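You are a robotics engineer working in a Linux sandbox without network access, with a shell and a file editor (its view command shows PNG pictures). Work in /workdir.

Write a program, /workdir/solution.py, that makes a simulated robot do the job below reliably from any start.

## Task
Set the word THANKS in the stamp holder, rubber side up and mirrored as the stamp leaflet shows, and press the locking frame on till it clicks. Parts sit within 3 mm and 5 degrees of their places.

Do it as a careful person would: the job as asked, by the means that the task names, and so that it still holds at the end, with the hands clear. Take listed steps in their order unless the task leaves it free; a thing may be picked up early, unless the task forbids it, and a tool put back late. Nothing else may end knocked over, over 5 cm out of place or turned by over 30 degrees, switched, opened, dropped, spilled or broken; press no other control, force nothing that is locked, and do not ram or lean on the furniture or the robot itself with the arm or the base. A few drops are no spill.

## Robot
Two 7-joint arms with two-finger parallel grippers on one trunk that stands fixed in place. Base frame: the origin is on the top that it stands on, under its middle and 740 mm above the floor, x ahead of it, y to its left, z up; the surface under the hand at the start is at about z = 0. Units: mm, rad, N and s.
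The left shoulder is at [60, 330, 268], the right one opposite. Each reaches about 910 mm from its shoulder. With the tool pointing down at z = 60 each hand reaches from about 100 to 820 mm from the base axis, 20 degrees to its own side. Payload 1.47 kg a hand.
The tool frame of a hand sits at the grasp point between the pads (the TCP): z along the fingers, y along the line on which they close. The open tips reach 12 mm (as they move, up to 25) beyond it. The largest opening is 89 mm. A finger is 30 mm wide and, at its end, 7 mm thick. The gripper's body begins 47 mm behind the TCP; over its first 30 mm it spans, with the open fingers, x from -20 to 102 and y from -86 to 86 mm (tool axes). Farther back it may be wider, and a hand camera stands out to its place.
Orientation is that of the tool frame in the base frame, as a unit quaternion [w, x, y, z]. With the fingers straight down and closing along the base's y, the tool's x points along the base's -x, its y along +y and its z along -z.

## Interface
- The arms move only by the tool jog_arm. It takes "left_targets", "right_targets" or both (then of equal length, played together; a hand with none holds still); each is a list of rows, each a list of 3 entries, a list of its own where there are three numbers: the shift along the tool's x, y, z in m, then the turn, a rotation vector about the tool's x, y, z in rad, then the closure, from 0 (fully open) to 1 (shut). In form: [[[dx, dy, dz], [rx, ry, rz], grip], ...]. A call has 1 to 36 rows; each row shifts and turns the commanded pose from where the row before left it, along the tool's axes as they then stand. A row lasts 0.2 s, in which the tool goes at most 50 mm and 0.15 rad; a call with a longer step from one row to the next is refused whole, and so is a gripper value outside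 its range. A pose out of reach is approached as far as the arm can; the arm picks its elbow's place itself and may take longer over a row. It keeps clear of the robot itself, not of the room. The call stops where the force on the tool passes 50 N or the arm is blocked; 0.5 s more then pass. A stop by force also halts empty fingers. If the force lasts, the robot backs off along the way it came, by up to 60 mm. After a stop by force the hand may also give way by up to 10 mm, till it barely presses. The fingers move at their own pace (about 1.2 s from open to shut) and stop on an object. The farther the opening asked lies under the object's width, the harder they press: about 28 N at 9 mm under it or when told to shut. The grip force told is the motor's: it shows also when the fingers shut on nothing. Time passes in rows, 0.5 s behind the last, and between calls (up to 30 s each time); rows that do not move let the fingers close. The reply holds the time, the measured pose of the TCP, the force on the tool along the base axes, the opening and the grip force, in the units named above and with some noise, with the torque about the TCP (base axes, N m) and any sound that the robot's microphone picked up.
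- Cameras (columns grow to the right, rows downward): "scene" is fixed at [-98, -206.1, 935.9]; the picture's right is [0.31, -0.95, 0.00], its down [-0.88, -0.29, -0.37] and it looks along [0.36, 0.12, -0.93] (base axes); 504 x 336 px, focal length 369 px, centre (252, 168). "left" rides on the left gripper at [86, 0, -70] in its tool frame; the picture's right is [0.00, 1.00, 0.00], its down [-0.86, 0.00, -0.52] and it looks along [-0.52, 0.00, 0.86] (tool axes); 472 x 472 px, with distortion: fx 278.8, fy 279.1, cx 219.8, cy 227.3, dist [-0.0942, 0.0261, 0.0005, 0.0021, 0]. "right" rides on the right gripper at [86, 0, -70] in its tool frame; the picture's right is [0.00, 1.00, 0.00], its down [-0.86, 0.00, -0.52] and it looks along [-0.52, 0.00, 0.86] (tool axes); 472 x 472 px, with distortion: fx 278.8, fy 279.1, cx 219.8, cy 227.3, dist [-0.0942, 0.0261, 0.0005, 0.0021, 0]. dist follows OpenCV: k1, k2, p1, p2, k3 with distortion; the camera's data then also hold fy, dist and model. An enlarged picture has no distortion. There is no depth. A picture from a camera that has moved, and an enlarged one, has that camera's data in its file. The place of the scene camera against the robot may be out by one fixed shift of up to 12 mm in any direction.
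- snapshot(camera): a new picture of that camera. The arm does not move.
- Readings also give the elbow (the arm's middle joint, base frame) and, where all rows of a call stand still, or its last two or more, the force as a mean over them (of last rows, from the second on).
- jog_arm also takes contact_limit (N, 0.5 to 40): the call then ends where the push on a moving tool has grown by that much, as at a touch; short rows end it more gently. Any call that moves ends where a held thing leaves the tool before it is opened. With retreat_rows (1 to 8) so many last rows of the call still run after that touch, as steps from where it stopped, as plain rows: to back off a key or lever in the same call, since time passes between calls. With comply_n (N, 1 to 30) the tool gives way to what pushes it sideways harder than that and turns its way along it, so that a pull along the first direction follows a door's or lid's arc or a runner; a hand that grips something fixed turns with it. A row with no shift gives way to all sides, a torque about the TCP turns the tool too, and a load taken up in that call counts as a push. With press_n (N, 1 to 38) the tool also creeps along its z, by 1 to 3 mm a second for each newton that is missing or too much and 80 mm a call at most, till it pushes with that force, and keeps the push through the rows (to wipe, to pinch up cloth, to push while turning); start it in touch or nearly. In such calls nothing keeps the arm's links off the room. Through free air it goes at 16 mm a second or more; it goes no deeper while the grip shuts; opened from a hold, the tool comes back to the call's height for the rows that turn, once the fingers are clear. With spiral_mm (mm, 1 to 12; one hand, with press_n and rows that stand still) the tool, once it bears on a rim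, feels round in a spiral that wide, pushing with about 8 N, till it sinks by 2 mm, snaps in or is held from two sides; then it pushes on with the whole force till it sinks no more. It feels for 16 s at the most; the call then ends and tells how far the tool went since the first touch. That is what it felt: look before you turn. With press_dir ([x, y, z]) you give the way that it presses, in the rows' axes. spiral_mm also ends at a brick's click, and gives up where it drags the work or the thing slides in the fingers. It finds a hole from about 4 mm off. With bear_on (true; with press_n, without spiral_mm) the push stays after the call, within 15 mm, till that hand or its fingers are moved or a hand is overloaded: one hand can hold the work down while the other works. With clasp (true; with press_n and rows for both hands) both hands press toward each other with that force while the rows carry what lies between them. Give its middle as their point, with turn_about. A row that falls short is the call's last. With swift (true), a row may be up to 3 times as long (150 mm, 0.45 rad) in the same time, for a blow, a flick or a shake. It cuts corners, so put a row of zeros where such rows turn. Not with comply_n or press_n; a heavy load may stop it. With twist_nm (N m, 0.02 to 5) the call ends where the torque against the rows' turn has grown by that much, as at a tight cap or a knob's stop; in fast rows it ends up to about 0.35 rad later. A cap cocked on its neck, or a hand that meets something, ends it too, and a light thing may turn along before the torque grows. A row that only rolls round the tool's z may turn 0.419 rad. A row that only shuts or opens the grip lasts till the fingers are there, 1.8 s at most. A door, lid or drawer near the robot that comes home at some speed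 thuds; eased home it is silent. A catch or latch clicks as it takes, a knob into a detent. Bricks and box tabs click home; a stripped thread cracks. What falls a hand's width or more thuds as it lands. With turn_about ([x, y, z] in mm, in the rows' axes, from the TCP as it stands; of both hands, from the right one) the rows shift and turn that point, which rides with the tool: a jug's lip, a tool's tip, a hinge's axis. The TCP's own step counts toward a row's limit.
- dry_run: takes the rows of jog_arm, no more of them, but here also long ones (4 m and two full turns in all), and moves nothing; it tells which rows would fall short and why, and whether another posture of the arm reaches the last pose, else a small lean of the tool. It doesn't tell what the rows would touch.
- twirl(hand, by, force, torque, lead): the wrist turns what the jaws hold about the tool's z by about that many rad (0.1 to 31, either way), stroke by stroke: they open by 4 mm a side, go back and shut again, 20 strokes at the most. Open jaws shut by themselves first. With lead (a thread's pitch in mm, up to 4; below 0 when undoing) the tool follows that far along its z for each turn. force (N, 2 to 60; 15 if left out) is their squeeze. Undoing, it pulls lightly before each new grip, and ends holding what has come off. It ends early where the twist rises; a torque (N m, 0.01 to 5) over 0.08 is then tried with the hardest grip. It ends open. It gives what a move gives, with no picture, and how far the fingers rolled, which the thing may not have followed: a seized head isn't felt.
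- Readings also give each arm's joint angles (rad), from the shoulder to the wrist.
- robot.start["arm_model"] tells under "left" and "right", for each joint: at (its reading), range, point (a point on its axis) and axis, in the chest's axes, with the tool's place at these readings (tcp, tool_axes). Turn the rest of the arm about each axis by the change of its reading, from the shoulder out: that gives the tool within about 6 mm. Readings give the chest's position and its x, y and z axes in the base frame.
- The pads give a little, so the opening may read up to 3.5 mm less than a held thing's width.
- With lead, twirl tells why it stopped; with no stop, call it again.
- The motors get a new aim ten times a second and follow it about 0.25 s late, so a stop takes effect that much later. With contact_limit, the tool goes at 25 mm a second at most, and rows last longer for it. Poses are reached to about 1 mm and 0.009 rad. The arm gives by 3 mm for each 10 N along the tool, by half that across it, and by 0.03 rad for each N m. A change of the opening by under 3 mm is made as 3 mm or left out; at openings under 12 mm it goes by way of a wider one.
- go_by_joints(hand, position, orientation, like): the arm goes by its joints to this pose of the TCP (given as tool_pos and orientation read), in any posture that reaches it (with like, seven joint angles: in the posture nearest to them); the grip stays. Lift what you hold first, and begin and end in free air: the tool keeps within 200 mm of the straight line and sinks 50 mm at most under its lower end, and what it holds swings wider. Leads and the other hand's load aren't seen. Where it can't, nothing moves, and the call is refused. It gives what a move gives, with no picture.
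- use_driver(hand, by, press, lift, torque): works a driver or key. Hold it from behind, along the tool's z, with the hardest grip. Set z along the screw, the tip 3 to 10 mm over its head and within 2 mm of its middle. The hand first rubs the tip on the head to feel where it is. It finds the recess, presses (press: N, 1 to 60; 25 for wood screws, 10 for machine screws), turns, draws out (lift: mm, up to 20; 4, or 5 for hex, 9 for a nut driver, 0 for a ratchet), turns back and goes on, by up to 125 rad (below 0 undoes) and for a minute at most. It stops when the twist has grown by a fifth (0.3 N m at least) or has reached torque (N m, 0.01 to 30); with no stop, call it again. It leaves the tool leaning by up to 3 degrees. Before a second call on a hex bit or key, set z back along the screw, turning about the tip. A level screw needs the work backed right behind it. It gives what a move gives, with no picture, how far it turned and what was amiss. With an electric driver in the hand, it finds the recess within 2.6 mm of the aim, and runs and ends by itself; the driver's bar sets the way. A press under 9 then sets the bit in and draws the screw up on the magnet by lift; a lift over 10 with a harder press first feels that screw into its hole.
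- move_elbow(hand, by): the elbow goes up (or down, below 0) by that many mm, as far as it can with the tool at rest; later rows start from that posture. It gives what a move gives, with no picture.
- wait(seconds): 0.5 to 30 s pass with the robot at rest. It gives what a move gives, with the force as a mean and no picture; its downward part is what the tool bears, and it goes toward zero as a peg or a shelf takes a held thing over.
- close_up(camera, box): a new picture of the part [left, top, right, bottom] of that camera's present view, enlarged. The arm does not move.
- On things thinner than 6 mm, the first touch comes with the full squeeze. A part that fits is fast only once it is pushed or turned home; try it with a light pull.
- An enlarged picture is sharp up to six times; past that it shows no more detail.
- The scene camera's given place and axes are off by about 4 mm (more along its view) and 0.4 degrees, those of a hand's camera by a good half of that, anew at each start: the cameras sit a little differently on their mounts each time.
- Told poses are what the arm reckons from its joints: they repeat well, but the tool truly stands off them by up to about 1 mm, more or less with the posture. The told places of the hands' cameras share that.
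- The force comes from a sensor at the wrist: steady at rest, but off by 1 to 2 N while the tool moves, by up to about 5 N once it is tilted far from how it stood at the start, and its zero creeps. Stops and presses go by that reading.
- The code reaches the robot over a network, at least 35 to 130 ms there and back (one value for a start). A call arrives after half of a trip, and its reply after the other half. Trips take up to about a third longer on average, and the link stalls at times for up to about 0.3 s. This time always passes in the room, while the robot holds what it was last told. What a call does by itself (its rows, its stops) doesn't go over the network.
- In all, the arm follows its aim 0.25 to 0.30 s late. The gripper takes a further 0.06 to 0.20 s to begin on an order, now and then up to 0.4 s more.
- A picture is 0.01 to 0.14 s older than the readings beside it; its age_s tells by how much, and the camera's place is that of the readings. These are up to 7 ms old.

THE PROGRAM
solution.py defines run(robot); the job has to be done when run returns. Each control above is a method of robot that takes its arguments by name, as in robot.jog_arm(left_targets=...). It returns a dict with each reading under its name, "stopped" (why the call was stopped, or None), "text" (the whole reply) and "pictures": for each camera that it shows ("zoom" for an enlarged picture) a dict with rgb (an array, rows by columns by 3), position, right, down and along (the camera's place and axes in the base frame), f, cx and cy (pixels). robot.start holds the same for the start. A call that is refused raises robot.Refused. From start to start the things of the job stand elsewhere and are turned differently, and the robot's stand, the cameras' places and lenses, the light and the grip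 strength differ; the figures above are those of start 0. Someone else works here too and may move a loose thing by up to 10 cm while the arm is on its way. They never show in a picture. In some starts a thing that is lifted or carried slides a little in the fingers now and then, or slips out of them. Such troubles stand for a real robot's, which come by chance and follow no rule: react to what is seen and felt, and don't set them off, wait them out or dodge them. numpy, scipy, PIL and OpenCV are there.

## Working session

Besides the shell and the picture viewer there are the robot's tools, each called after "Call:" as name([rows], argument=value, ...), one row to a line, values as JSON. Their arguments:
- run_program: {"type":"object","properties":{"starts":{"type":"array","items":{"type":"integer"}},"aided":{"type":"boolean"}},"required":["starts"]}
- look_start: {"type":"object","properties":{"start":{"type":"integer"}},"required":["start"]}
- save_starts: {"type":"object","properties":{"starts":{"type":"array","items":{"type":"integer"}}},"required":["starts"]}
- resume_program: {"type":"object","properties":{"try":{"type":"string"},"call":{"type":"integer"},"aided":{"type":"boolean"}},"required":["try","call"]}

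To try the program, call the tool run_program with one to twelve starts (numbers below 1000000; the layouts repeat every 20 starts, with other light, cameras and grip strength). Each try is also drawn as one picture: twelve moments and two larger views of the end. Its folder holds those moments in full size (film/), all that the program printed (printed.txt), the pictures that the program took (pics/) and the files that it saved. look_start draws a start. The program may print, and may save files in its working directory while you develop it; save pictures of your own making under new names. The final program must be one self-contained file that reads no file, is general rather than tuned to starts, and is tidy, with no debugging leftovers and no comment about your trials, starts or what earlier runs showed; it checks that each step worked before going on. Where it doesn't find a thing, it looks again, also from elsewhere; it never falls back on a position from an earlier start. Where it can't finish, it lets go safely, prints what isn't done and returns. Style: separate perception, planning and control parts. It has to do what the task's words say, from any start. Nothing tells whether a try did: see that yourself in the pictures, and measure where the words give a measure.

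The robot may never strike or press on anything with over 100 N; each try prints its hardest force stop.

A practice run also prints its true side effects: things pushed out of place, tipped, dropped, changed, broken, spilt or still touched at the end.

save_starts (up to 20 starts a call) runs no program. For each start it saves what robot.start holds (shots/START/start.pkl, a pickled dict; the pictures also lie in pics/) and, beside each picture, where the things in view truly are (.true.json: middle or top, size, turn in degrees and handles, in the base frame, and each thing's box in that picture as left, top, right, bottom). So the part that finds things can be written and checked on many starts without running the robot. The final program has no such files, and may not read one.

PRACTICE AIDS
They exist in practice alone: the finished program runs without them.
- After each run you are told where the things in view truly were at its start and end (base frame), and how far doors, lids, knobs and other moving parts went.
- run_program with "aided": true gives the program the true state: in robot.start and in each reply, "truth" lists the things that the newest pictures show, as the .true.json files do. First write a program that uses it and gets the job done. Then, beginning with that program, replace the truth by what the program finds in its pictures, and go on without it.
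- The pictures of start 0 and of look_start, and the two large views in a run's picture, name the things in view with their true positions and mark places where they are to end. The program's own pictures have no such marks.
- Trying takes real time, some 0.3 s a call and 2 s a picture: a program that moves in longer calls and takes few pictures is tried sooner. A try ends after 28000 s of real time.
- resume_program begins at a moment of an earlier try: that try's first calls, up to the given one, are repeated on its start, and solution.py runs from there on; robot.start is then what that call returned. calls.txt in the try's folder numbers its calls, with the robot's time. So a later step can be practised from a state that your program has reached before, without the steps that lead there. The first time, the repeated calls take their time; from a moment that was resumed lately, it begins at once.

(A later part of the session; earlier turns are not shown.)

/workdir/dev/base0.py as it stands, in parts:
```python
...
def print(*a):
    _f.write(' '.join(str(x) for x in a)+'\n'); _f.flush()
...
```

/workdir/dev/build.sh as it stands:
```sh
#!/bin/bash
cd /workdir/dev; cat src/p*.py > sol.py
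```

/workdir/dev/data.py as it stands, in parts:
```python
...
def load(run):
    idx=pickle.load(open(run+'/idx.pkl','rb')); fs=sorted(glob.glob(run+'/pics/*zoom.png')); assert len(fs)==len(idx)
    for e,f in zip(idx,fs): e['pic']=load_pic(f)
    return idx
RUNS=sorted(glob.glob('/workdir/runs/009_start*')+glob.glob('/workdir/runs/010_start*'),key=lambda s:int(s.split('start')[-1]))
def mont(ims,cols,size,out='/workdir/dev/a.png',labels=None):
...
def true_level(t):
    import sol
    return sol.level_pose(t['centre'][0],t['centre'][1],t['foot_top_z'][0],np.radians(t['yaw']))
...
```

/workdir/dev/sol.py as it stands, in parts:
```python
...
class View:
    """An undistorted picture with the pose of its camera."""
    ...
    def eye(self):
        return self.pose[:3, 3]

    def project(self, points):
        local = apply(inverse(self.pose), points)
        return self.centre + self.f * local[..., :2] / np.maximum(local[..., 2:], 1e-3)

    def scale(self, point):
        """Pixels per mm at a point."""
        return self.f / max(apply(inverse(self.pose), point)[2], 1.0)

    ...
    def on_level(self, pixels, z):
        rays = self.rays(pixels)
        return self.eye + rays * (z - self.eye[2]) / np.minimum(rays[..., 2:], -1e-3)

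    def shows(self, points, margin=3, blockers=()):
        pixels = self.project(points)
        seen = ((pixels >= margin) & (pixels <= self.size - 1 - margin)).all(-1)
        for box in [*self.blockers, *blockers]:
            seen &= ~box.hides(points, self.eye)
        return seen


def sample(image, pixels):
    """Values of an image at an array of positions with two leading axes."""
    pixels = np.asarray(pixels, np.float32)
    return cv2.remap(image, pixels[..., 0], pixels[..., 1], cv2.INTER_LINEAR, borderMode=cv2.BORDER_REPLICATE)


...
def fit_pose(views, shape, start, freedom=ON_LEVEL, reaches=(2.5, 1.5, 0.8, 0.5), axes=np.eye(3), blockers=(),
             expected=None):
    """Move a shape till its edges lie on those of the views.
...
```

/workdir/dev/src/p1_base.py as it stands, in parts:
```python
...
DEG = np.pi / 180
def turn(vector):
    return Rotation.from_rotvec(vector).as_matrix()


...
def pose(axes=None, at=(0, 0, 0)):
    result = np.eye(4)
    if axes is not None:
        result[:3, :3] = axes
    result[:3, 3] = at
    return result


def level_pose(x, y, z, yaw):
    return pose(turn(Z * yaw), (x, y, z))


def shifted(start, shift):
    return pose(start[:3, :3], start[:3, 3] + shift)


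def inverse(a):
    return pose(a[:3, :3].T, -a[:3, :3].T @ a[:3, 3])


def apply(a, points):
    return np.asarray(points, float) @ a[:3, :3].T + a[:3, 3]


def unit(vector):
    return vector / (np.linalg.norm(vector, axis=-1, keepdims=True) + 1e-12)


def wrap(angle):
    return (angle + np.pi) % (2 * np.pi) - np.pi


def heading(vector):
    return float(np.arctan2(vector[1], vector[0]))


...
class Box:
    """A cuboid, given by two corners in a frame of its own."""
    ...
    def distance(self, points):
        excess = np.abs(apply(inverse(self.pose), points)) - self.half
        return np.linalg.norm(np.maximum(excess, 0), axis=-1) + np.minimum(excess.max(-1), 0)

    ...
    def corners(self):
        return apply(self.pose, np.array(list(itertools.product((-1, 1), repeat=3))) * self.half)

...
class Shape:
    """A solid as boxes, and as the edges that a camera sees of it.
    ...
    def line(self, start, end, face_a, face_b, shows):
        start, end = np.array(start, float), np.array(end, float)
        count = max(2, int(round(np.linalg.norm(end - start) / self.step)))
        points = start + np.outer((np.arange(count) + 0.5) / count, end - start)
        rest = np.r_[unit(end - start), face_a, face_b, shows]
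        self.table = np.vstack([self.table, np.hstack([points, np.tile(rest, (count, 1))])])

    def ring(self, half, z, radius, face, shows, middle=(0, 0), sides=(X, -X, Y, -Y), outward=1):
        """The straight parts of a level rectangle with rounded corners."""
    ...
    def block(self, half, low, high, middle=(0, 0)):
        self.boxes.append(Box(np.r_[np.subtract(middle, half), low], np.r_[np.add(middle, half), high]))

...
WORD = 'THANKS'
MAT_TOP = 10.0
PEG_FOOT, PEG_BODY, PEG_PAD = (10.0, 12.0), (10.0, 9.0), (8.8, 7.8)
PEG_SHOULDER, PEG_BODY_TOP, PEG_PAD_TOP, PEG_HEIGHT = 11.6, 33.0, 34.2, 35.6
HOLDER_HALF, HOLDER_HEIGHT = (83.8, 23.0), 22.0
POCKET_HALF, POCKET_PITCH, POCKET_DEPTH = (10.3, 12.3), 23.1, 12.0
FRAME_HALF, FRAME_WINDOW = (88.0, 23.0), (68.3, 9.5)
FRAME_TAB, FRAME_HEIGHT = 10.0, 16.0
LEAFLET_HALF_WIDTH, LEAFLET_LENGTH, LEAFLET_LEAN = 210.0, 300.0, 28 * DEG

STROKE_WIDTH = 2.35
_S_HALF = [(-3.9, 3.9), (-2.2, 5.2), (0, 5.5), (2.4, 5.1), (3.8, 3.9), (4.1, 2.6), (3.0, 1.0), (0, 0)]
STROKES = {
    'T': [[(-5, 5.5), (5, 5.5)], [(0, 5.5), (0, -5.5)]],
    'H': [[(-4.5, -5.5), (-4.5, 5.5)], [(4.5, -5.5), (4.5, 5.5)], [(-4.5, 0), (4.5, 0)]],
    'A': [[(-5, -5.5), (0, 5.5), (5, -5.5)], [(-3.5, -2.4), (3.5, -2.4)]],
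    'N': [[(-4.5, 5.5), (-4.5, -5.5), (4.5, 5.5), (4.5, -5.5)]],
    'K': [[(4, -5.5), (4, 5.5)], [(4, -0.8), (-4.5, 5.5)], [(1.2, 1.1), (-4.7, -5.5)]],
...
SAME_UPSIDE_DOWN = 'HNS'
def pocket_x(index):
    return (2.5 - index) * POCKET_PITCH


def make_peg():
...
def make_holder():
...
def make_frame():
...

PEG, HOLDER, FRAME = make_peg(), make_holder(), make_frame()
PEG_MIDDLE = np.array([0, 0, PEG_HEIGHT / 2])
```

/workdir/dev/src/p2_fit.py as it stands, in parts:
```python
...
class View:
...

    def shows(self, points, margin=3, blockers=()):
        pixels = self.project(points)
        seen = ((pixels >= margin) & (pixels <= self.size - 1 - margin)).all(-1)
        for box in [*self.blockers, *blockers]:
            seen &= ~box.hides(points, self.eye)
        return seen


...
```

View /workdir/dev/a.png

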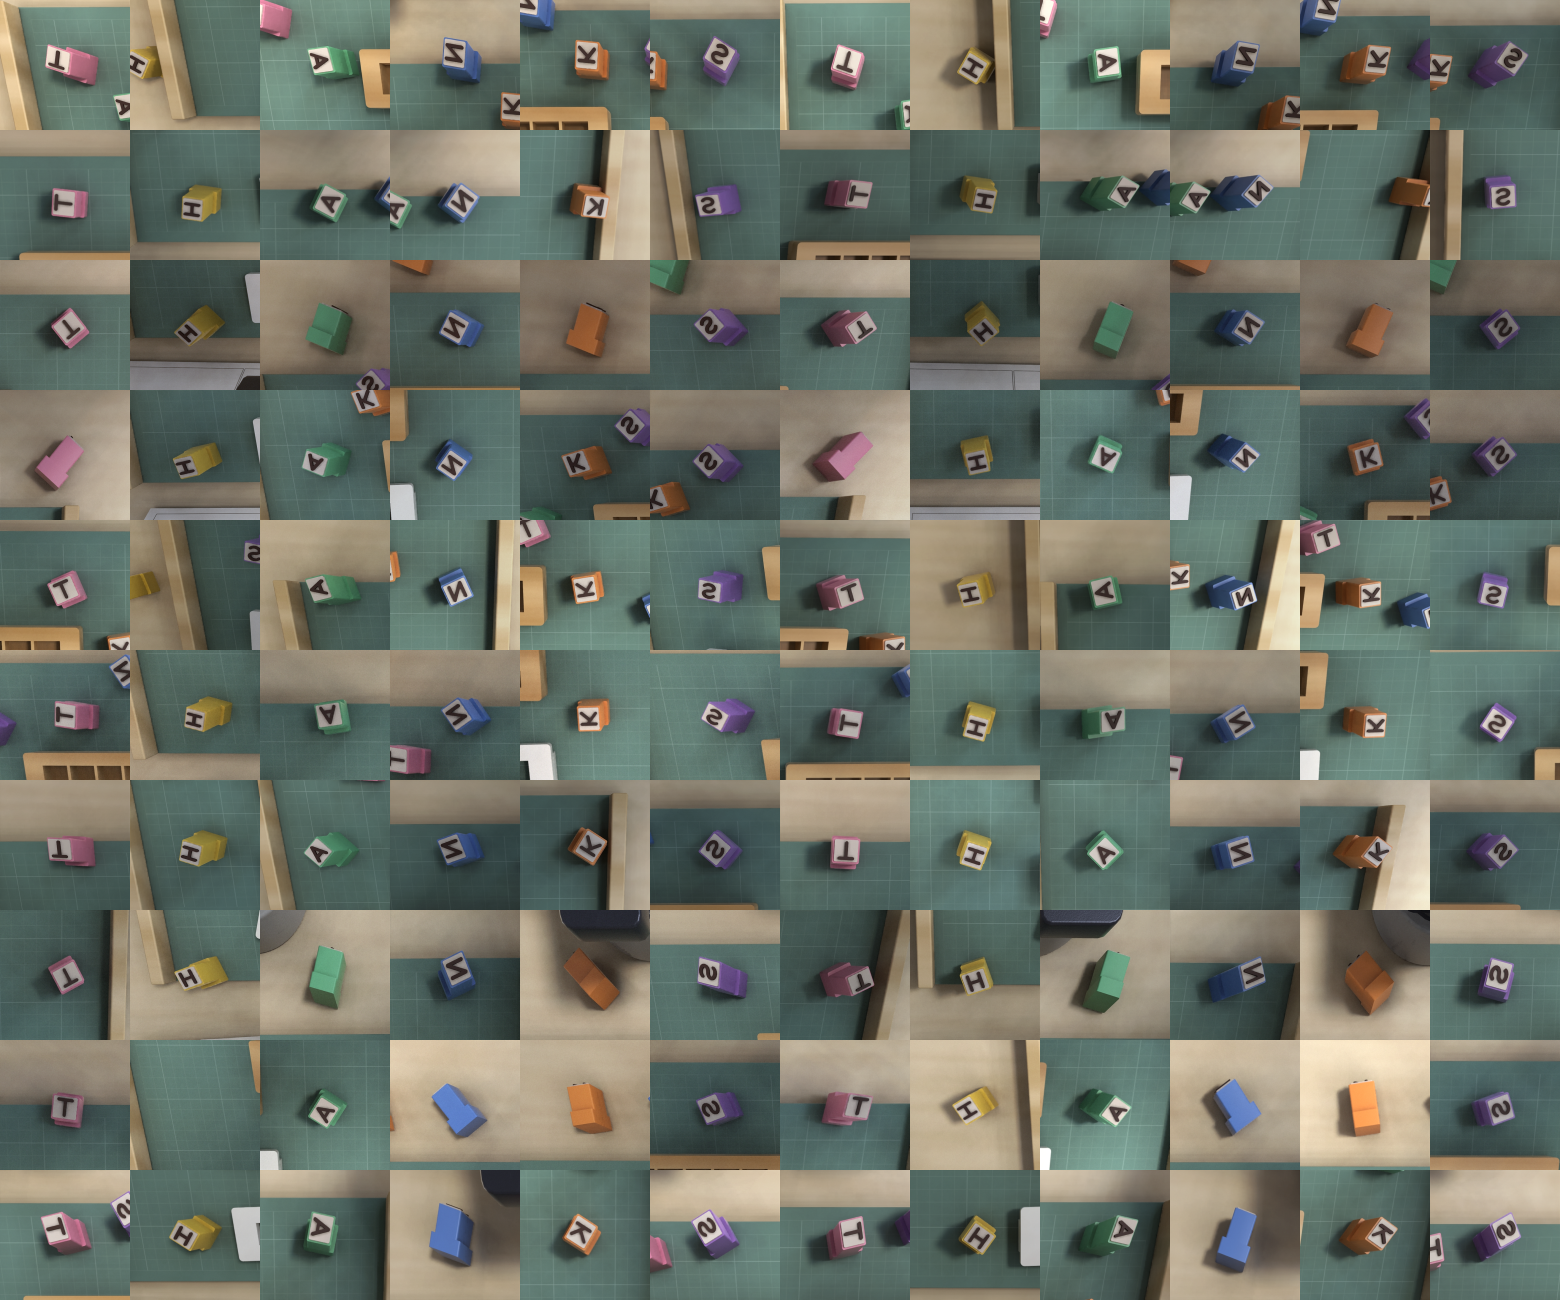

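```bash
cd /workdir/dev; cat > ov.py <<'E'
import sys; sys.path.insert(0,'/workdir/dev')
from data import *; from sol import *
FIX=pickle.load(open('fix.pkl','rb'))
def wire(im,v,box,col=(255,0,0),up=2):
    c=(v.project(box.corners())+.5)*up-.5
    for i in range(8):
        for b in (1,2,4):
            if not i&b: cv2.line(im,tuple((c[i]*16).astype(int)),tuple((c[i|b]*16).astype(int)),col,1,cv2.LINE_AA,4)
ims=[]
for r,k,h in ((RUNS[0],0,'right'),(RUNS[4],0,'right'),(RUNS[4],1,'right')):
    idx=load(r); e=[e for e in idx if e['tag']=='tile' and e['hand']==h][k]; T=idx[5]['truth']
    v=View(e['pic'],FIX[(r,h)]); im=cv2.resize(np.clip(v.rgb,0,255).astype('u1'),None,fx=2,fy=2,interpolation=cv2.INTER_CUBIC)
    B=true_level(T['stamp project board'])
    for s in (-1,1): wire(im,v,Box((s*208,-115,10),(s*220,115,28),B))
    wire(im,v,Box((-220,-115,0),(220,115,10),B),(0,0,255))
    L=true_level(T['stamp leaflet']); wire(im,v,Box((-210,-96.5,0),(210,96.5,1),L),(0,160,0))
    ims.append(im)
idx=load(RUNS[1]); 
e=[e for e in idx if e['tag']=='hover orange letter peg'][0]; ims.append(e['pic']['rgb'])
mont(ims,2,760)
E
python3 ov.py; python3 - <<'E'
import pickle,numpy as np
d=pickle.load(open('/workdir/shots/0/start.pkl','rb')); 
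for h in ('right',):
    m=d['arm_model'][h]; print(m.keys() if isinstance(m,dict) else type(m)); print(m)
print([k for k in d])
E
```

```text
dict_keys(['at', 'range', 'point', 'axis', 'slides', 'tcp', 'tool_axes'])
{'at': [1.26187, -0.80338, -0.73007, 2.2595, -0.503, 1.54147, -2.42199], 'range': [[-3.05433, 3.05433], [-2.02458, 2.05949], [-3.05433, 3.05433], [-0.05236, 3.15905], [-3.05433, 3.05433], [-1.65806, 3.10669], [-3.05433, 3.05433]], 'point': [[60.0, -330.0, 0.0], [60.0, -330.0, 0.0], [-4.1, -530.9, 203.5], [37.5, -515.6, 231.6], [320.7, -316.4, 290.2], [320.7, -316.4, 290.2], [378.1, -266.3, 193.4]], 'axis': [[0.0, 0.0, 1.0], [-0.9527, 0.304, 0.0], [-0.2188, -0.6856, 0.6943], [-0.569, 0.6677, 0.48], [0.7511, 0.6597, -0.0274], [-0.66, 0.7513, -0.0022], [0.0029, -0.0003, -1.0]], 'slides': [False, False, False, False, False, False, False], 'tcp': [378.5, -266.4, 43.6], 'tool_axes': [[-1.0, -0.0011, -0.0029], [-0.0011, 1.0, -0.0003], [0.0029, -0.0003, -1.0]]}
['stopped', 'text', 'clock', 'left_tool_pos', 'left_orientation', 'left_ft_force', 'left_torque', 'left_opening', 'left_gripper_force', 'left_joint angles', 'left_elbow', 'right_tool_pos', 'right_orientation', 'right_ft_force', 'right_torque', 'right_opening', 'right_gripper_force', 'right_joint angles', 'right_elbow', 'chest position', 'chest axes', 'pictures', 'arm_model']
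```

View /workdir/dev/a.png

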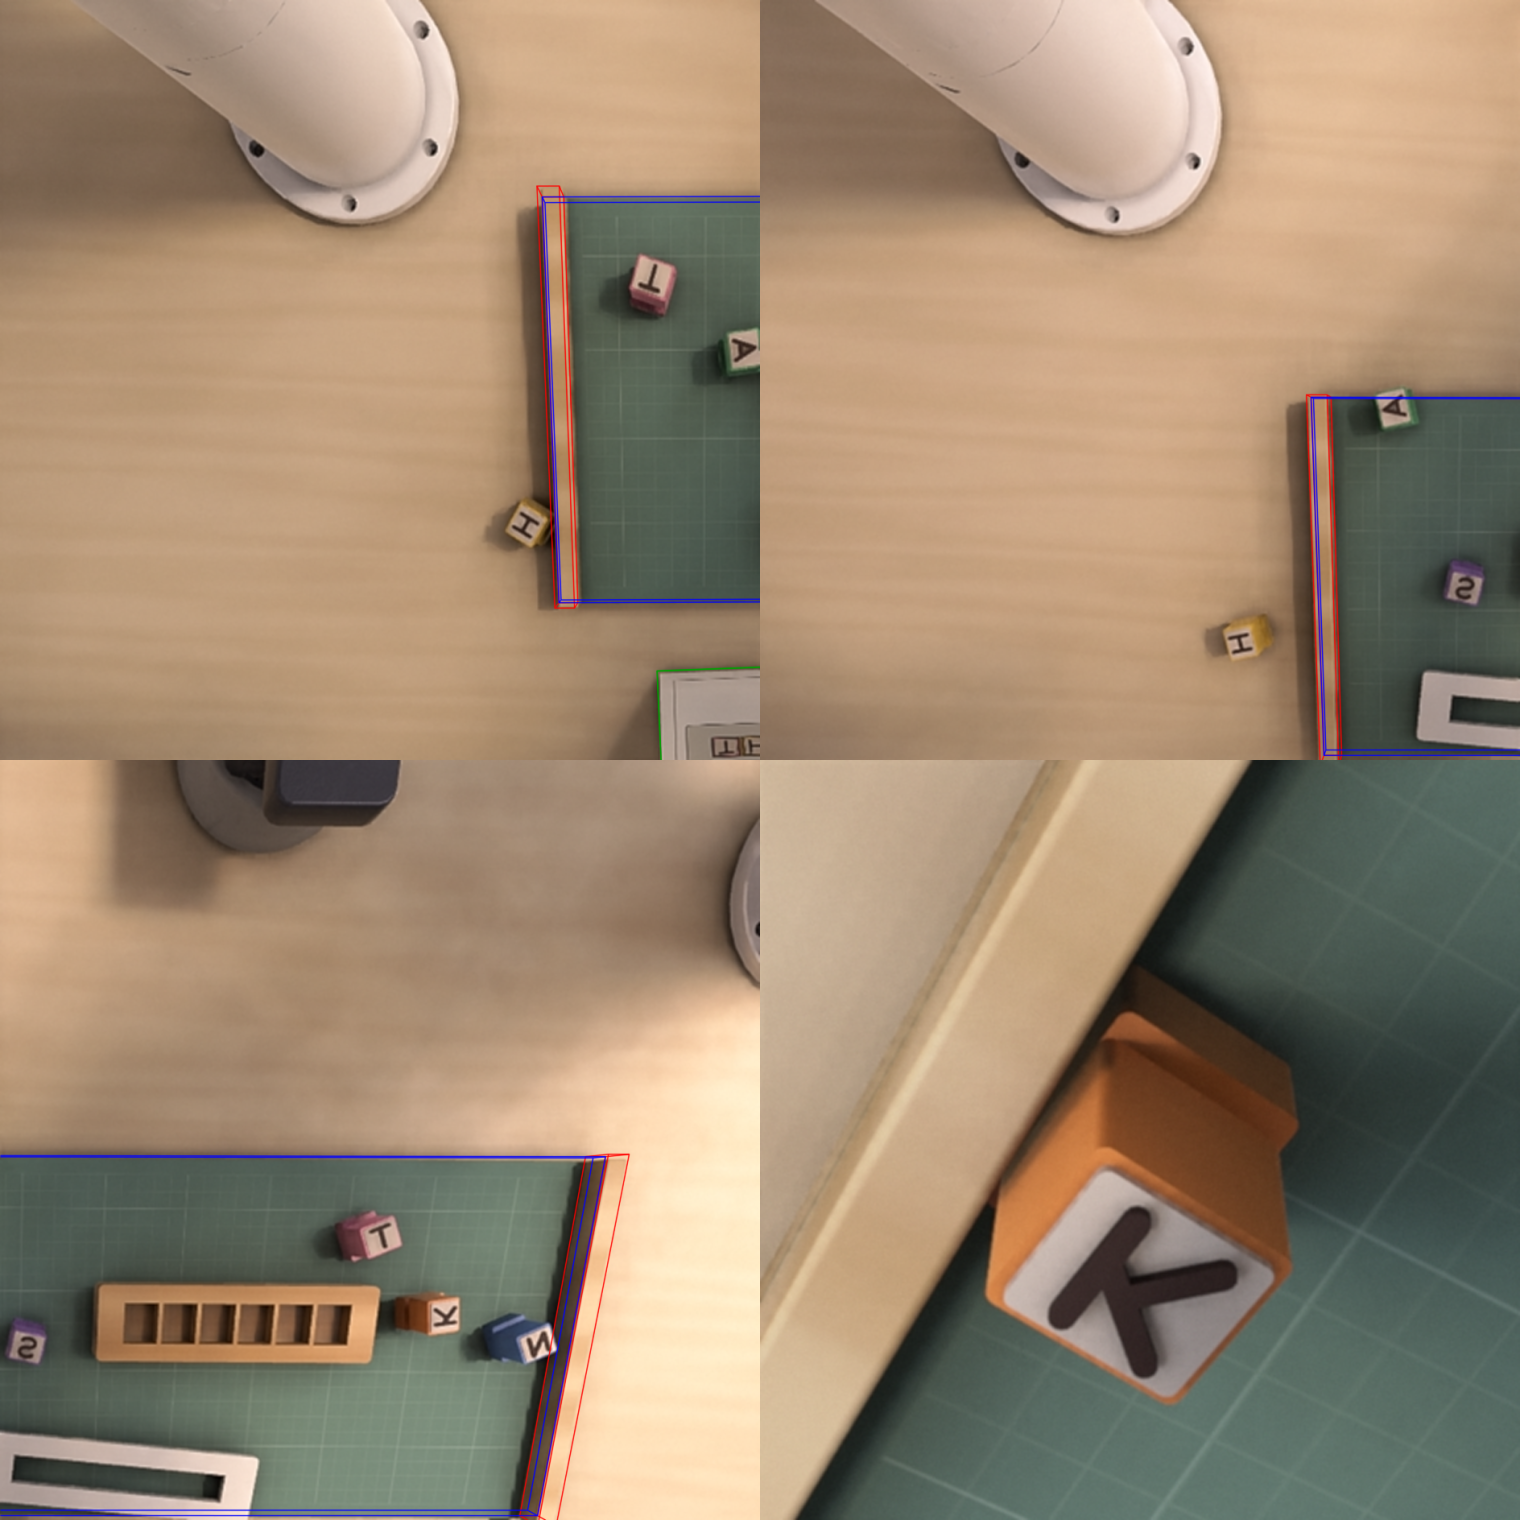

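```bash
cd /workdir/dev; cat > col3.py <<'E'
import sys; sys.path.insert(0,'/workdir/dev')
from data import *; from sol import *
np.set_printoptions(precision=2,suppress=True,linewidth=200)
FIX=pickle.load(open('fix.pkl','rb'))
def px(v,pts):
    pts=pts[v.shows(pts)]; return sample(v.smooth,v.project(pts)[None])[0] if len(pts) else np.zeros((0,3))
S={}
for r in RUNS:
    idx=load(r); bal={}
    for e in idx:
        if e['tag']=='full':
            T=idx[5]['truth']; v=View(e['pic'],FIX[(r,e['hand'])])
            B=np.array(T['stamp project board']['centre']); g=np.stack(np.meshgrid(np.arange(-100,100,5),np.arange(-190,190,5),[0]),-1).reshape(-1,3)
            bal[e['hand']]=np.array([87,105,96])/np.median(px(v,g+[B[0],B[1],10]),0)
            v=View(e['pic'],FIX[(r,e['hand'])],bal[e['hand']])
            S.setdefault('mat',[]).append(px(v,g+[B[0],B[1],10])[::10]); H=true_level(T['stamp holder'])
            S.setdefault('holder',[]).append(px(v,apply(H,np.array([[x,y,22] for x in range(-70,70,3) for y in (-17,17)]))))
            S.setdefault('pocket',[]).append(px(v,apply(H,np.array([[pocket_x(i)+x,y,22] for i in range(6) for x in (-4,0,4) for y in (-4,0,4)]))))
            S.setdefault('table',[]).append(px(v,np.array([[x,y,0] for x in range(int(B[0])-150,int(B[0])-125,8) for y in range(-200,200,10)])))
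        if e['tag'].startswith('far') and 'peg' in e['tag']:
            t=e['truth'][e['tag'][4:]]; v=View(e['pic'],FIX[(r,e['hand'])],bal[e['hand']]); n=t['name'].split()[0]
            if t['tilt']: 
                c=np.array(t['centre']); S.setdefault(n+'_ly',[]).append(px(v,c+np.array([[x,y,0] for x in range(-5,6,2) for y in range(-5,6,2)])))
            else:
                at=true_level(t); eye=apply(inverse(at),v.eye)
                for nrm,tan,d in ((X,Y,10),(-X,Y,10),(Y,X,9),(-Y,X,9)):
                    if unit(eye)@nrm>0.3: S.setdefault(n,[]).append(px(v,apply(at,np.array([nrm*d+tan*a+Z*z for a in (-4,0,4) for z in range(17,28,2)]))))
for k in sorted(S):
    p=np.vstack(S[k]); l=np.log(p+6); a=l[:,0]-l[:,1]; b=(l[:,0]+l[:,1])/2-l[:,2]
    hue=np.degrees(np.arctan2(b*1.1547,a)); m=np.hypot(a,b*1.1547); h0=np.median(hue) ; hue=(hue-h0+180)%360-180+h0
    print('%-10s'%k,len(p),'rgb',np.median(p,0).round(),'hue',np.percentile(hue,[3,20,50,80,97]).round(),'mag',np.percentile(m,[3,20,50,80,97]))
E
python3 col3.py
```

```text
blue       126 rgb [43. 61. 89.] hue [-122. -121. -118. -117. -107.] mag [0.41 0.6  0.7  0.76 0.79]
blue_ly    144 rgb [ 93. 122. 188.] hue [-114. -114. -113. -112. -111.] mag [0.6  0.63 0.67 0.73 0.74]
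green      162 rgb [ 66. 119.  90.] hue [157. 171. 176. 178. 185.] mag [0.38 0.48 0.5  0.54 0.58]
green_ly   144 rgb [ 80. 137. 109.] hue [-207. -179. -177. -173. -170.] mag [0.38 0.45 0.51 0.54 0.56]
holder     1880 rgb [165. 132.  93.] hue [64. 65. 66. 70. 75.] mag [0.41 0.48 0.54 0.6  0.65]
mat        6080 rgb [ 88. 108.  97.] hue [-295. -183. -165. -156.  -78.] mag [0.02 0.2  0.24 0.32 0.6 ]
orange     144 rgb [110.  67.  35.] hue [62. 62. 63. 64. 66.] mag [0.75 0.97 1.05 1.12 1.16]
orange_ly  216 rgb [154. 102.  59.] hue [59. 61. 62. 64. 65.] mag [0.73 0.83 0.93 1.04 1.1 ]
pink       162 rgb [112.  69.  80.] hue [-0.  3. 10. 13. 16.] mag [0.34 0.43 0.47 0.5  0.51]
pink_ly    72 rgb [211. 148. 178.] hue [-3. -2.  0.  2.  4.] mag [0.33 0.34 0.35 0.39 0.41]
pocket     1080 rgb [80. 63. 44.] hue [58. 61. 65. 67. 72.] mag [0.35 0.45 0.59 0.67 0.73]
purple     216 rgb [ 85.  70. 114.] hue [-74. -71. -62. -52. -45.] mag [0.39 0.46 0.5  0.53 0.55]
table      3200 rgb [167. 155. 134.] hue [ 63.  66.  68.  79. 100.] mag [0.12 0.17 0.21 0.27 0.31]
yellow     285 rgb [146. 127.  56.] hue [78. 80. 82. 83. 88.] mag [0.84 0.91 0.99 1.04 1.1 ]
```

```bash
cd /workdir/dev; python3 - <<'E'
import re
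p='src/p1_base.py'; s=open(p).read()
s=s.replace("""    return Rotation.from_rotvec(vector).as_matrix()
""","""    return cv2.Rodrigues(np.asarray(vector, float))[0]
""")
s=s.replace("""MAT_TOP = 10.0
""","""BOARD_HALF, MAT_TOP, RAIL_WIDTH, RAIL_TOP = (220.0, 115.0), 10.0, 12.5, 28.0
""")
s=s.replace("""STROKE_WIDTH = 2.35
""","""MAT_COLOUR, WOOD_COLOUR, POCKET_COLOUR = (87, 105, 96), (165, 132, 93), (80, 63, 44)
PAPER_COLOUR, TABLE_COLOUR = (195, 195, 195), (167, 155, 134)
# Each peg's paint: its hue, the leeway in hue, and the saturations between which a pixel comes to count.
PAINTS = {'T': (4, 22, 0.18, 0.30), 'H': (83, 12, 0.55, 0.75), 'A': (177, 18, 0.30, 0.42),
          'N': (-116, 20, 0.35, 0.50), 'K': (61, 12, 0.66, 0.80), 'S': (-62, 24, 0.25, 0.38)}

STROKE_WIDTH = 2.35
""")
s=s.replace("""PEG, HOLDER, FRAME = make_peg(), make_holder(), make_frame()
""","""def make_board():
    shape = Shape(5.0)
    shape.block(BOARD_HALF, 0, MAT_TOP)
    shape.ring((BOARD_HALF[0] - RAIL_WIDTH, BOARD_HALF[1]), MAT_TOP, 0, Z, Shape.RIDGE, sides=(Y, -Y))
    for sign in (-1, 1):
        half, middle = (RAIL_WIDTH / 2, BOARD_HALF[1]), (sign * (BOARD_HALF[0] - RAIL_WIDTH / 2), 0)
        shape.block(half, MAT_TOP, RAIL_TOP, middle)
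        shape.ring(half, RAIL_TOP, 0, Z, Shape.RIDGE, middle, sides=(X, -X))
    return shape


def make_leaflet():
    \"\"\"The leaflet on its stand; its frame lies in the middle of its lower edge, y away from the robot.\"\"\"
    shape = Shape(5.0)
    sheet = Box((-LEAFLET_HALF_WIDTH, 0, 0), (LEAFLET_HALF_WIDTH, 20, LEAFLET_LENGTH), pose(turn(-X * LEAFLET_LEAN)))
    shape.boxes += [sheet, Box((-LEAFLET_HALF_WIDTH, 80, 0), (LEAFLET_HALF_WIDTH, 195, 150))]
    return shape


PEG, HOLDER, FRAME, BOARD, LEAFLET = make_peg(), make_holder(), make_frame(), make_board(), make_leaflet()
""")
open(p,'w').write(s)
E
cat > src/p3_find.py <<'E'


def tones(rgb):
    """Lightness and two colour differences, in which a colour cast is a mere offset."""
    red, green, blue = np.moveaxis(np.log(np.asarray(rgb, np.float32) + 6), -1, 0)
    return np.stack([0.15 * (red + green + blue), red - green, (red + green - 2 * blue) * 0.577], -1)


class Pattern:
    """What something flat looks like from above, drawn in its own frame."""

    def __init__(self, half, step, colour):
        self.step = step
        self.half = np.round(np.divide(half, step)).astype(int)
        self.fine = np.full((*(8 * (2 * self.half[::-1] + 1)), 3), colour, np.uint8)

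    def spot(self, point):
        return tuple(np.round(8 * (np.divide(point, self.step) + self.half + 0.5) - 0.5).astype(int).tolist())

    def patch(self, half, colour, middle=(0, 0)):
        cv2.rectangle(self.fine, self.spot(np.subtract(middle, half)), self.spot(np.add(middle, half)), colour, -1)
        return self

    def strokes(self, lines, width, colour):
        for line in lines:
            cv2.polylines(self.fine, [np.array([self.spot(p) for p in line])], False, colour, round(8 * width / self.step))
        return self

    def search(self, view, centre, radius, yaws, look=tones):
        """The best match for each yaw on the level of the centre, as (score, pose), the best first."""
        drawn = look(cv2.GaussianBlur(cv2.resize(self.fine, None, fx=1 / 8, fy=1 / 8, interpolation=cv2.INTER_AREA),
                                      (0, 0), 0.6))
        image = look(cv2.GaussianBlur(view.rgb, (0, 0), max(0.5, 0.5 * self.step * view.scale(centre))))
        margin = int(radius / self.step)
        ticks = [np.arange(-n - margin, n + margin + 1) * self.step for n in self.half]
        grid = np.stack([*np.meshgrid(*ticks), np.zeros((len(ticks[1]), len(ticks[0])))], -1)
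        results = []
        for yaw in yaws:
            frame = level_pose(*centre, yaw)
            scores = cv2.matchTemplate(sample(image, view.project(apply(frame, grid))), drawn, cv2.TM_CCOEFF_NORMED)
            _, score, _, spot = cv2.minMaxLoc(np.nan_to_num(scores))
            results.append((score, frame @ pose(at=(*((np.array(spot) - margin) * self.step), 0))))
        return sorted(results, key=lambda result: -result[0])


def make_patterns():
    mat_half = (BOARD_HALF[0] - RAIL_WIDTH, BOARD_HALF[1])
    holder = Pattern(np.add(HOLDER_HALF, 9), 2, MAT_COLOUR).patch(HOLDER_HALF, WOOD_COLOUR)
    for index in range(len(WORD)):
        holder.patch(POCKET_HALF, POCKET_COLOUR, (pocket_x(index), 0))
    patterns = {
        BOARD: Pattern(np.add(mat_half, 16), 4, TABLE_COLOUR).patch(mat_half, MAT_COLOUR),
        HOLDER: holder,
        FRAME: Pattern(np.add(FRAME_HALF, 9), 2, MAT_COLOUR).patch(FRAME_HALF, PAPER_COLOUR)
        .patch(FRAME_WINDOW, MAT_COLOUR),
        LEAFLET: Pattern((LEAFLET_HALF_WIDTH + 30, 18), 3, TABLE_COLOUR)
        .patch((LEAFLET_HALF_WIDTH, 20), PAPER_COLOUR, (0, 20)),
    }
    for letter, lines in STROKES.items():
        patterns[letter] = (Pattern(PEG_BODY, 0.5, (100,) * 3).patch(PEG_PAD, PAPER_COLOUR)
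                            .strokes(lines, STROKE_WIDTH, (55,) * 3))
    return patterns


PATTERNS = make_patterns()


def find_board(view, centre):
    """The board's pose, with its y pointing away from the robot."""
    score, at = PATTERNS[BOARD].search(view, (*centre, MAT_TOP), 260, np.arange(-126, -53, 3) * DEG)[0]
    if score < 0.5:
        return None
    return fit_pose([view], BOARD, shifted(at, -Z * MAT_TOP), reaches=(8, 5, 3)).pose


def white_balance(view, board):
    """The gains that give the mat its own colour."""
    grid = np.stack(np.meshgrid(np.arange(-190, 191, 8), np.arange(-100, 101, 8), [MAT_TOP]), -1).reshape(-1, 3)
    points = apply(board, grid)
    return MAT_COLOUR / np.median(sample(view.smooth, view.project(points[view.shows(points)])[None])[0], axis=0)


def find_leaflet(view, board):
    yaws = heading(board[:3, 0]) + np.arange(-20, 21) * DEG
    centre = apply(board, (0, BOARD_HALF[1] + 90, 0))
    matches = PATTERNS[LEAFLET].search(view, centre, 190, yaws, look=lambda rgb: tones(rgb)[..., 1:] @ np.float32([-1, 1]))
    return matches[0][1] if matches[0][0] > 0.4 else None


def find_bar(view, shape, centre, radius):
    """The holder's or the frame's pose on the mat, from a view of the whole of it."""
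    height = HOLDER_HEIGHT if shape is HOLDER else FRAME_HEIGHT
    score, at = PATTERNS[shape].search(view, (*centre[:2], MAT_TOP + height), radius, np.arange(-180, 0, 4) * DEG)[0]
    return fit_pose([view], shape, shifted(at, -Z * height), reaches=(5, 3, 2, 1.2)) if score > 0.45 else None


def paint_map(view, letter):
    """How much each pixel looks like the paint of a letter's peg, from 0 to 1."""
    hue, leeway, pale, full = PAINTS[letter]
    _, a, b = np.moveaxis(tones(view.smooth), -1, 0)
    off = np.abs(wrap(np.arctan2(b, a) - hue * DEG)) / (leeway * DEG)
    bright = np.clip((view.smooth.max(-1) - 20) / 15, 0, 1)
    return np.clip(3 - 3 * off, 0, 1) * np.clip((np.hypot(a, b) - pale) / (full - pale), 0, 1) * bright


def paint_spots(view, letter, level, allowed, count=3):
    """Places on a level where a view shows a peg's paint, as (amount, point), the likeliest first."""
    size = 9 * view.scale(view.on_level(view.size / 2, level))
    amount = cv2.GaussianBlur(paint_map(view, letter).astype(np.float32), (0, 0), size)
    peaks = np.argwhere((amount >= cv2.dilate(amount, np.ones((int(2 * size) | 1,) * 2))) & (amount > 0.015))
    points = view.on_level(peaks[:, ::-1], level)
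    keep = view.shows(points, 0) & allowed(points)
    return sorted(zip(amount[tuple(peaks.T)][keep], points[keep]), key=lambda spot: -spot[0])[:count]


def outline_map(view, at, shrink):
    """The painted part of a peg as a view would show it, in a picture shrunk by a factor."""
    image = np.zeros(view.size[::-1] // shrink, np.uint8)
    foot, body, pad = PEG.solids(at)
    shows_pad = apply(inverse(at), view.eye)[2] > PEG_PAD_TOP
    for box, value in [(foot, 1), (body, 1)] + [(pad, 0)] * int(shows_pad):
        corners = np.round(16 * ((view.project(box.corners()) + 0.5) / shrink - 0.5)).astype(np.int32)
        cv2.fillConvexPoly(image, cv2.convexHull(corners), value, shift=4)
    return image


def resting(axes, point, level):
    """A peg turned in a given way that rests on a level, with its middle over a point."""
    at = pose(axes, np.r_[point[:2], 0] - axes @ PEG_MIDDLE)
    return shifted(at, Z * (level - min(box.corners()[:, 2].min() for box in PEG.solids(at))))


def middle_of(peg):
    return apply(peg, PEG_MIDDLE)


def stands(peg):
    return peg[2, 2] > np.cos(12 * DEG)


UPRIGHT, ON_SIDE, ON_HEAD = np.eye(3), turn(Y * np.pi / 2), turn(X * np.pi)
ON_SHOULDER = turn(X * (np.pi / 2 + np.arctan((PEG_FOOT[1] - PEG_BODY[1]) / (PEG_BODY_TOP - PEG_SHOULDER))))


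def grey(rgb):
    return np.float32(rgb).min(-1)


def standing_guesses(view, letter, near, levels):
    """Poses of a standing peg whose letter matches the view, as (score, pose)."""
    yaws = np.arange(0, 180 if letter in SAME_UPSIDE_DOWN else 360, 8) * DEG
    guesses = []
    for level in levels:
        centre = view.on_level(view.project(near + Z * 10), level + PEG_PAD_TOP + 0.7)
        score, at = PATTERNS[letter].search(view, centre, 26, yaws, look=grey)[0]
        guesses.append((score, shifted(at, -Z * (PEG_PAD_TOP + 0.7))))
    return guesses


def fallen_guesses(view, letter, near, levels):
    """Poses of a fallen peg whose outline matches the paint in the view, as (score, pose)."""
    shrink = max(1, int(view.scale(near) / 1.5))
    paint = cv2.resize(paint_map(view, letter), tuple(view.size // shrink), interpolation=cv2.INTER_AREA)
    count, labels, stats, centres = cv2.connectedComponentsWithStats(np.uint8(paint > 0.4))
    if count < 2:
        return []
    centres = (centres + 0.5) * shrink - 0.5
    away = np.linalg.norm(centres - view.project(near), axis=1) / view.scale(near)
    label = 1 + np.argmax((stats[:, cv2.CC_STAT_AREA] * np.exp(-(away / 40) ** 2))[1:])
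    blob = labels == label
    guesses = []
    for level, rest in itertools.product(levels, (ON_SIDE, ON_SHOULDER, ON_HEAD)):
        middle = view.on_level(centres[label], middle_of(resting(rest, near, level))[2])
        options = []
        for yaw in np.arange(0, 360, 10) * DEG:
            at = resting(turn(Z * yaw) @ rest, middle, level)
            moments = cv2.moments(outline_map(view, at, shrink))
            centre = (np.array([moments['m10'], moments['m01']]) / max(moments['m00'], 1) + 0.5) * shrink - 0.5
            at = shifted(at, middle - view.on_level(centre, middle[2]))
            outline = outline_map(view, at, shrink) > 0
            options.append(((outline & blob).sum() / (outline | blob).sum(), yaw, at))
        options.sort(key=lambda option: -option[0])
        reverse = next(option for option in options if abs(wrap(option[1] - options[0][1])) > 60 * DEG)
        guesses += [(option[0], option[2]) for option in (options[0], reverse)]
    return guesses


def find_peg(view, letter, near, scene):
    """The best fit of a letter's peg, standing or fallen, near a point; None if there is none."""
    levels = scene.levels_near(near)
    blockers = scene.solids(without=letter)
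    standing = [guess for guess in standing_guesses(view, letter, near, levels) if guess[0] > 0.6]
    fallen = [] if standing else [guess for guess in fallen_guesses(view, letter, near, levels) if guess[0] > 0.5]
    best, best_rating = None, 0.0
    for score, at in standing + fallen:
        fit = fit_pose([view], PEG, at, reaches=(1.5, 0.8, 0.5) if standing else (3, 2, 1.2, 0.6), blockers=blockers)
        rating = fit.support + score - 0.02 * min(scene.misfit(fit.pose), 15)
        if fit.support > 0.35 and rating > best_rating:
            best, best_rating = fit, rating
    return best
E
cat > src/p4_scene.py <<'E'


class Scene:
    """What is known of the things on the table. A pose of None stands for a thing that has to be looked for."""

    def __init__(self):
        self.board = self.leaflet = self.holder = self.frame = None
        self.pegs = {}

    def furniture(self):
        parts = [(BOARD, self.board), (LEAFLET, self.leaflet), (HOLDER, self.holder), (FRAME, self.frame)]
        return [box for shape, at in parts if at is not None for box in shape.solids(at)]

    def solids(self, without=None):
        boxes = [box for letter, at in self.pegs.items() if letter != without for box in PEG.solids(at)]
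        return self.furniture() + boxes

    def levels_under(self, points):
        """The height of what lies under each point."""
        levels = np.zeros(len(points))
        for box in self.furniture():
            top = box.pose[2, 3] + box.half[2]
            if top < 60:
                inside = box.distance(np.c_[points[:, :2], np.full(len(points), box.pose[2, 3])]) < 0
                levels[inside] = np.maximum(levels[inside], top)
        return levels

    def levels_near(self, point):
        """The heights on which a peg seen at about this point may rest."""
        around = point + 12 * np.array([(x, y, 0) for x in range(-2, 3) for y in range(-2, 3)])
        return sorted(set(np.round(self.levels_under(around))))

    def misfit(self, peg):
        """How far a peg's pose is from resting on what lies under it."""
        lowest = min(box.corners()[:, 2].min() for box in PEG.solids(peg))
        return abs(lowest - self.levels_under(middle_of(peg)[None])[0])
E
./build.sh; cat > t_find.py <<'E'
import sys,time; sys.path.insert(0,'/workdir/dev')
from data import *; from sol import *
np.set_printoptions(precision=1,suppress=True,linewidth=200)
FIX=pickle.load(open('fix.pkl','rb'))
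def err(at,t,off=(0,0,0),per=180):
    if at is None: return 'None'
    T=true_level(t)@pose(at=off); d=apply(inverse(T),at[:3,3]); return '(%.0f,%.0f,%.1f)'%(d[0],d[1],(np.degrees(heading(at[:3,0]))-t['yaw']+per/2)%per-per/2)
for r in RUNS:
    idx=load(r); T=idx[5]['truth']
    for e in idx:
        if e['tag']!='full': continue
        t0=time.time(); v=View(e['pic'],FIX[(r,e['hand'])]); b=find_board(v,(280,0)); L=find_leaflet(v,b)
        h=find_bar(v,HOLDER,b[:3,3],200); f=find_bar(v,FRAME,b[:3,3],220)
        print(r[-1],e['hand'][0],'board',err(b,T['stamp project board']),'leaf',err(L,T['stamp leaflet'],(0,-96.5,0)),'hol',err(h and h.pose,T['stamp holder']),h and round(h.support,2),'fr',err(f and f.pose,T['locking frame']),f and round(f.support,2),white_balance(v,b).round(2)*10,round(time.time()-t0,1))
E
python3 t_find.py
```

```text
0 l board (-2,-3,0.1) leaf (6,-3,0.1) hol (-1,-2,0.2) 0.87 fr (-2,-3,0.0) 1.0 [ 9.6 10.8 11.7] 4.8
0 r board (-3,0,0.1) leaf (-3,-0,0.1) hol (-1,0,0.0) 0.87 fr (-2,-0,0.1) 0.98 [11.4 12.4 13.3] 4.6Traceback (most recent call last):
  File "/workdir/dev/t_find.py", line 12, in <module>
    t0=time.time(); v=View(e['pic'],FIX[(r,e['hand'])]); b=find_board(v,(280,0)); L=find_leaflet(v,b)
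                                                                                    ~~~~~~~~~~~~^^^^^
  File "/workdir/dev/sol.py", line 520, in find_leaflet
    yaws = heading(board[:3, 0]) + np.arange(-20, 21) * DEG
                   ~~~~~^^^^^^^
TypeError: 'NoneType' object is not subscriptable
```

```bash
cd /workdir/dev; cat > t2.py <<'E'
import sys,time; sys.path.insert(0,'/workdir/dev')
from data import *; from sol import *
np.set_printoptions(precision=1,suppress=True,linewidth=200)
FIX=pickle.load(open('fix.pkl','rb'))
for r in RUNS:
    idx=load(r); T=idx[5]['truth']
    for e in idx:
        if e['tag']!='full': continue
        v=View(e['pic'],FIX[(r,e['hand'])]); t0=time.time()
        o=[]
        for look in (tones,lambda x:tones(x)[...,1].copy()):
            s,at=PATTERNS[BOARD].search(v,(280,0,10),260,np.arange(-126,-53,3)*DEG,look)[0]; o.append((round(s,2),(at[:2,3]-T['stamp project board']['centre'][:2]).round(),round(heading(at[:3,0])/DEG)))
        print(r[-1],e['hand'][0],o,round(time.time()-t0,2))
E
python3 t2.py; python3 -c "import cv2; print(cv2.__version__, cv2.getNumThreads())"
```

```text
0 l [(0.52, array([-3., -0.]), -90), (0.56, array([-3., -0.]), -90)] 0.86
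0 r [(0.51, array([1., 4.]), -90), (0.57, array([1., 4.]), -90)] 0.86
1 l [(0.48, array([-3.,  0.]), -90), (0.56, array([1., 0.]), -90)] 0.85
1 r [(0.44, array([-3.,  4.]), -90), (0.56, array([-3.,  0.]), -90)] 0.86
2 l [(0.44, array([-3., -4.]), -90), (0.57, array([-3., -4.]), -90)] 0.87
2 r [(0.48, array([-3.,  4.]), -90), (0.61, array([-3.,  0.]), -90)] 0.86
3 l [(0.47, array([-3.,  0.]), -90), (0.57, array([-3.,  0.]), -90)] 0.84
3 r [(0.5, array([-3.,  4.]), -90), (0.6, array([-3.,  0.]), -90)] 0.84
4 l [(0.48, array([-3.,  0.]), -90), (0.56, array([-3.,  0.]), -90)] 0.85
4 r [(0.49, array([1., 0.]), -90), (0.58, array([1., 0.]), -90)] 0.85
5 l [(0.48, array([-3., -2.]), -90), (0.54, array([-3., -2.]), -90)] 0.85
5 r [(0.51, array([-3.,  2.]), -90), (0.57, array([1., 2.]), -90)] 0.87
6 l [(0.5, array([1., 0.]), -90), (0.57, array([1., 0.]), -90)] 0.86
6 r [(0.51, array([1., 0.]), -90), (0.59, array([ 1., -4.]), -90)] 0.87
7 l [(0.49, array([ 1., -0.]), -90), (0.58, array([-3., -0.]), -90)] 0.86
7 r [(0.52, array([1., 4.]), -90), (0.61, array([ 1., -0.]), -90)] 0.87
8 l [(0.49, array([-3., -2.]), -90), (0.58, array([ 1., -2.]), -90)] 0.87
8 r [(0.52, array([1., 2.]), -90), (0.6, array([ 1., -2.]), -90)] 0.87
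9 l [(0.46, array([-3., -4.]), -90), (0.55, array([-3., -4.]), -90)] 0.87
9 r [(0.48, array([-3.,  4.]), -90), (0.57, array([-3., -0.]), -90)] 0.86
4.12.0 2
```

```bash
cd /workdir/dev; python3 - <<'E'
p='src/p3_find.py'; s=open(p).read()
old=s[s.index("        ticks = [np.arange(-n - margin"):s.index("            _, score, _, spot")]
new='''        reach = self.half + margin
        results = []
        for yaw in yaws:
            frame = level_pose(*centre, yaw)
            scores = cv2.matchTemplate(view.flattened(image, frame, reach, self.step), drawn, cv2.TM_CCOEFF_NORMED)
'''
s=s.replace(old,new).replace("if score < 0.5:\n        return None","if score < 0.3:\n        return None")
open(p,'w').write(s)
p='src/p2_fit.py'; s=open(p).read()
s=s.replace('''    def shows(self''','''    def flattened(self, image, frame, reach, step):
        """An image of this view redrawn on a frame's xy plane, so many steps to each side of its origin."""
        corners = np.array([(0, 0), (2, 0), (2, 2), (0, 2)]) * reach
        pixels = self.project(apply(frame, np.c_[(corners - reach) * step, np.zeros(4)]))
        warp = cv2.getPerspectiveTransform(np.float32(pixels), np.float32(corners))
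        return cv2.warpPerspective(image, warp, tuple((2 * reach + 1).tolist()), borderMode=cv2.BORDER_REPLICATE)

    def shows(self''')
open(p,'w').write(s)
p='src/p1_base.py'; s=open(p).read()
s=s.replace('''    shape.ring((BOARD_HALF[0] - RAIL_WIDTH, BOARD_HALF[1]), MAT_TOP, 0, Z, Shape.RIDGE, sides=(Y, -Y))
''','''    mat_half = (BOARD_HALF[0] - RAIL_WIDTH, BOARD_HALF[1])
    shape.ring(mat_half, MAT_TOP, 0, Z, Shape.RIDGE, sides=(Y, -Y))
    shape.ring(mat_half, MAT_TOP, 0, Z, Shape.GROOVE, sides=(X, -X), outward=-1)
''')
open(p,'w').write(s)
E
./build.sh; python3 t_find.py
```

```text
0 l board (-2,-3,0.1) leaf (6,-3,0.1) hol (-1,-2,0.2) 0.86 fr (-2,-3,0.0) 1.0 [ 9.6 10.8 11.7] 4.0
0 r board (-3,0,0.1) leaf (-3,-0,0.1) hol (-1,0,0.0) 0.87 fr (-2,-0,0.1) 0.98 [11.4 12.4 13.3] 4.0
1 l board (0,-1,-0.0) leaf (4,2,-0.0) hol (1,-0,0.1) 0.87 fr (0,-0,-0.0) 0.97 [9.2 9.5 9.6] 4.1
1 r board (-1,-1,0.1) leaf (-3,2,0.1) hol (1,-1,0.2) 0.87 fr (-1,-1,0.1) 0.98 [ 9.6 10.  10.3] 4.1
2 l board (1,-1,-0.2) leaf (5,1,-1.2) hol (1,-1,-0.1) 0.88 fr (1,-1,-0.1) 0.98 [ 7.6 11.4 14.8] 4.2
2 r board (-1,-1,-0.0) leaf (-6,2,-1.0) hol (1,-1,0.1) 0.87 fr (0,-1,0.1) 1.0 [ 9.  10.1 11.1] 4.2
3 l board (-1,-3,-0.0) leaf (2,-1,-1.0) hol (-2,-2,0.0) 0.87 fr (-1,-2,-0.0) 1.0 [ 9.8 11.6 12.9] 4.0
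3 r board (-1,-1,0.2) leaf (-0,0,0.2) hol (1,-1,0.2) 0.87 fr (-1,-1,0.1) 1.0 [10.7 11.7 12.7] 4.0
4 l board (-1,-0,-0.2) leaf (6,2,-1.2) hol (-1,0,-0.2) 0.99 fr (1,-0,-0.5) 1.0 [ 9.3 11.  12.2] 4.0
4 r board (0,1,-0.3) leaf (2,3,-1.3) hol (1,1,-0.3) 0.87 fr (-1,-1,-0.8) 1.0 [ 9.3 11.  11.9] 4.0
5 l board (-0,-1,-0.0) leaf (3,1,-1.0) hol (-2,-1,-0.1) 0.83 fr (-0,-0,-0.1) 0.97 [11.2 11.6 11.9] 4.0
5 r board (-1,-1,0.1) leaf (-0,0,0.1) hol (0,-1,0.2) 0.87 fr (-1,-0,0.2) 0.99 [10.7 11.6 12.2] 4.0
6 l board (-2,2,0.3) leaf (1,4,-0.7) hol (-1,2,0.3) 0.96 fr (-2,2,0.3) 0.98 [11.5 12.5 13.3] 4.0
6 r board (0,2,-0.1) leaf (2,4,-0.1) hol (1,2,-0.2) 0.87 fr (1,2,-0.2) 0.98 [11.2 11.8 12.5] 4.0
7 l board (-2,-0,0.1) leaf (3,-0,0.1) hol (-2,-0,0.0) 0.96 fr (-2,-1,0.3) 0.99 [ 8.9 10.2 10.3] 4.1
7 r board (-1,2,-0.3) leaf (-1,2,0.7) hol (-0,2,-0.3) 0.87 fr (-1,1,-0.1) 0.99 [ 8.9 10.  10.2] 4.1
8 l board (-1,-1,-0.3) leaf (3,1,-1.3) hol (-1,-0,-0.1) 0.87 fr (-0,-0,-0.2) 0.98 [10.4 11.1 11.7] 4.0
8 r board (-0,2,-0.2) leaf (0,3,-1.2) hol (1,2,-0.1) 0.86 fr (-1,-2,-0.2) 0.99 [11.  11.4 11.1] 4.1
9 l board (1,-2,-0.2) leaf (1,-2,0.8) hol (1,-2,-0.2) 0.94 fr (1,-2,-0.2) 1.0 [ 9.3 11.  12.5] 4.1
9 r board (-1,-1,-0.1) leaf (1,-1,0.9) hol (0,-1,-0.0) 0.87 fr (-0,-1,-0.0) 0.99 [ 8.9 10.2 11.4] 4.1
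```

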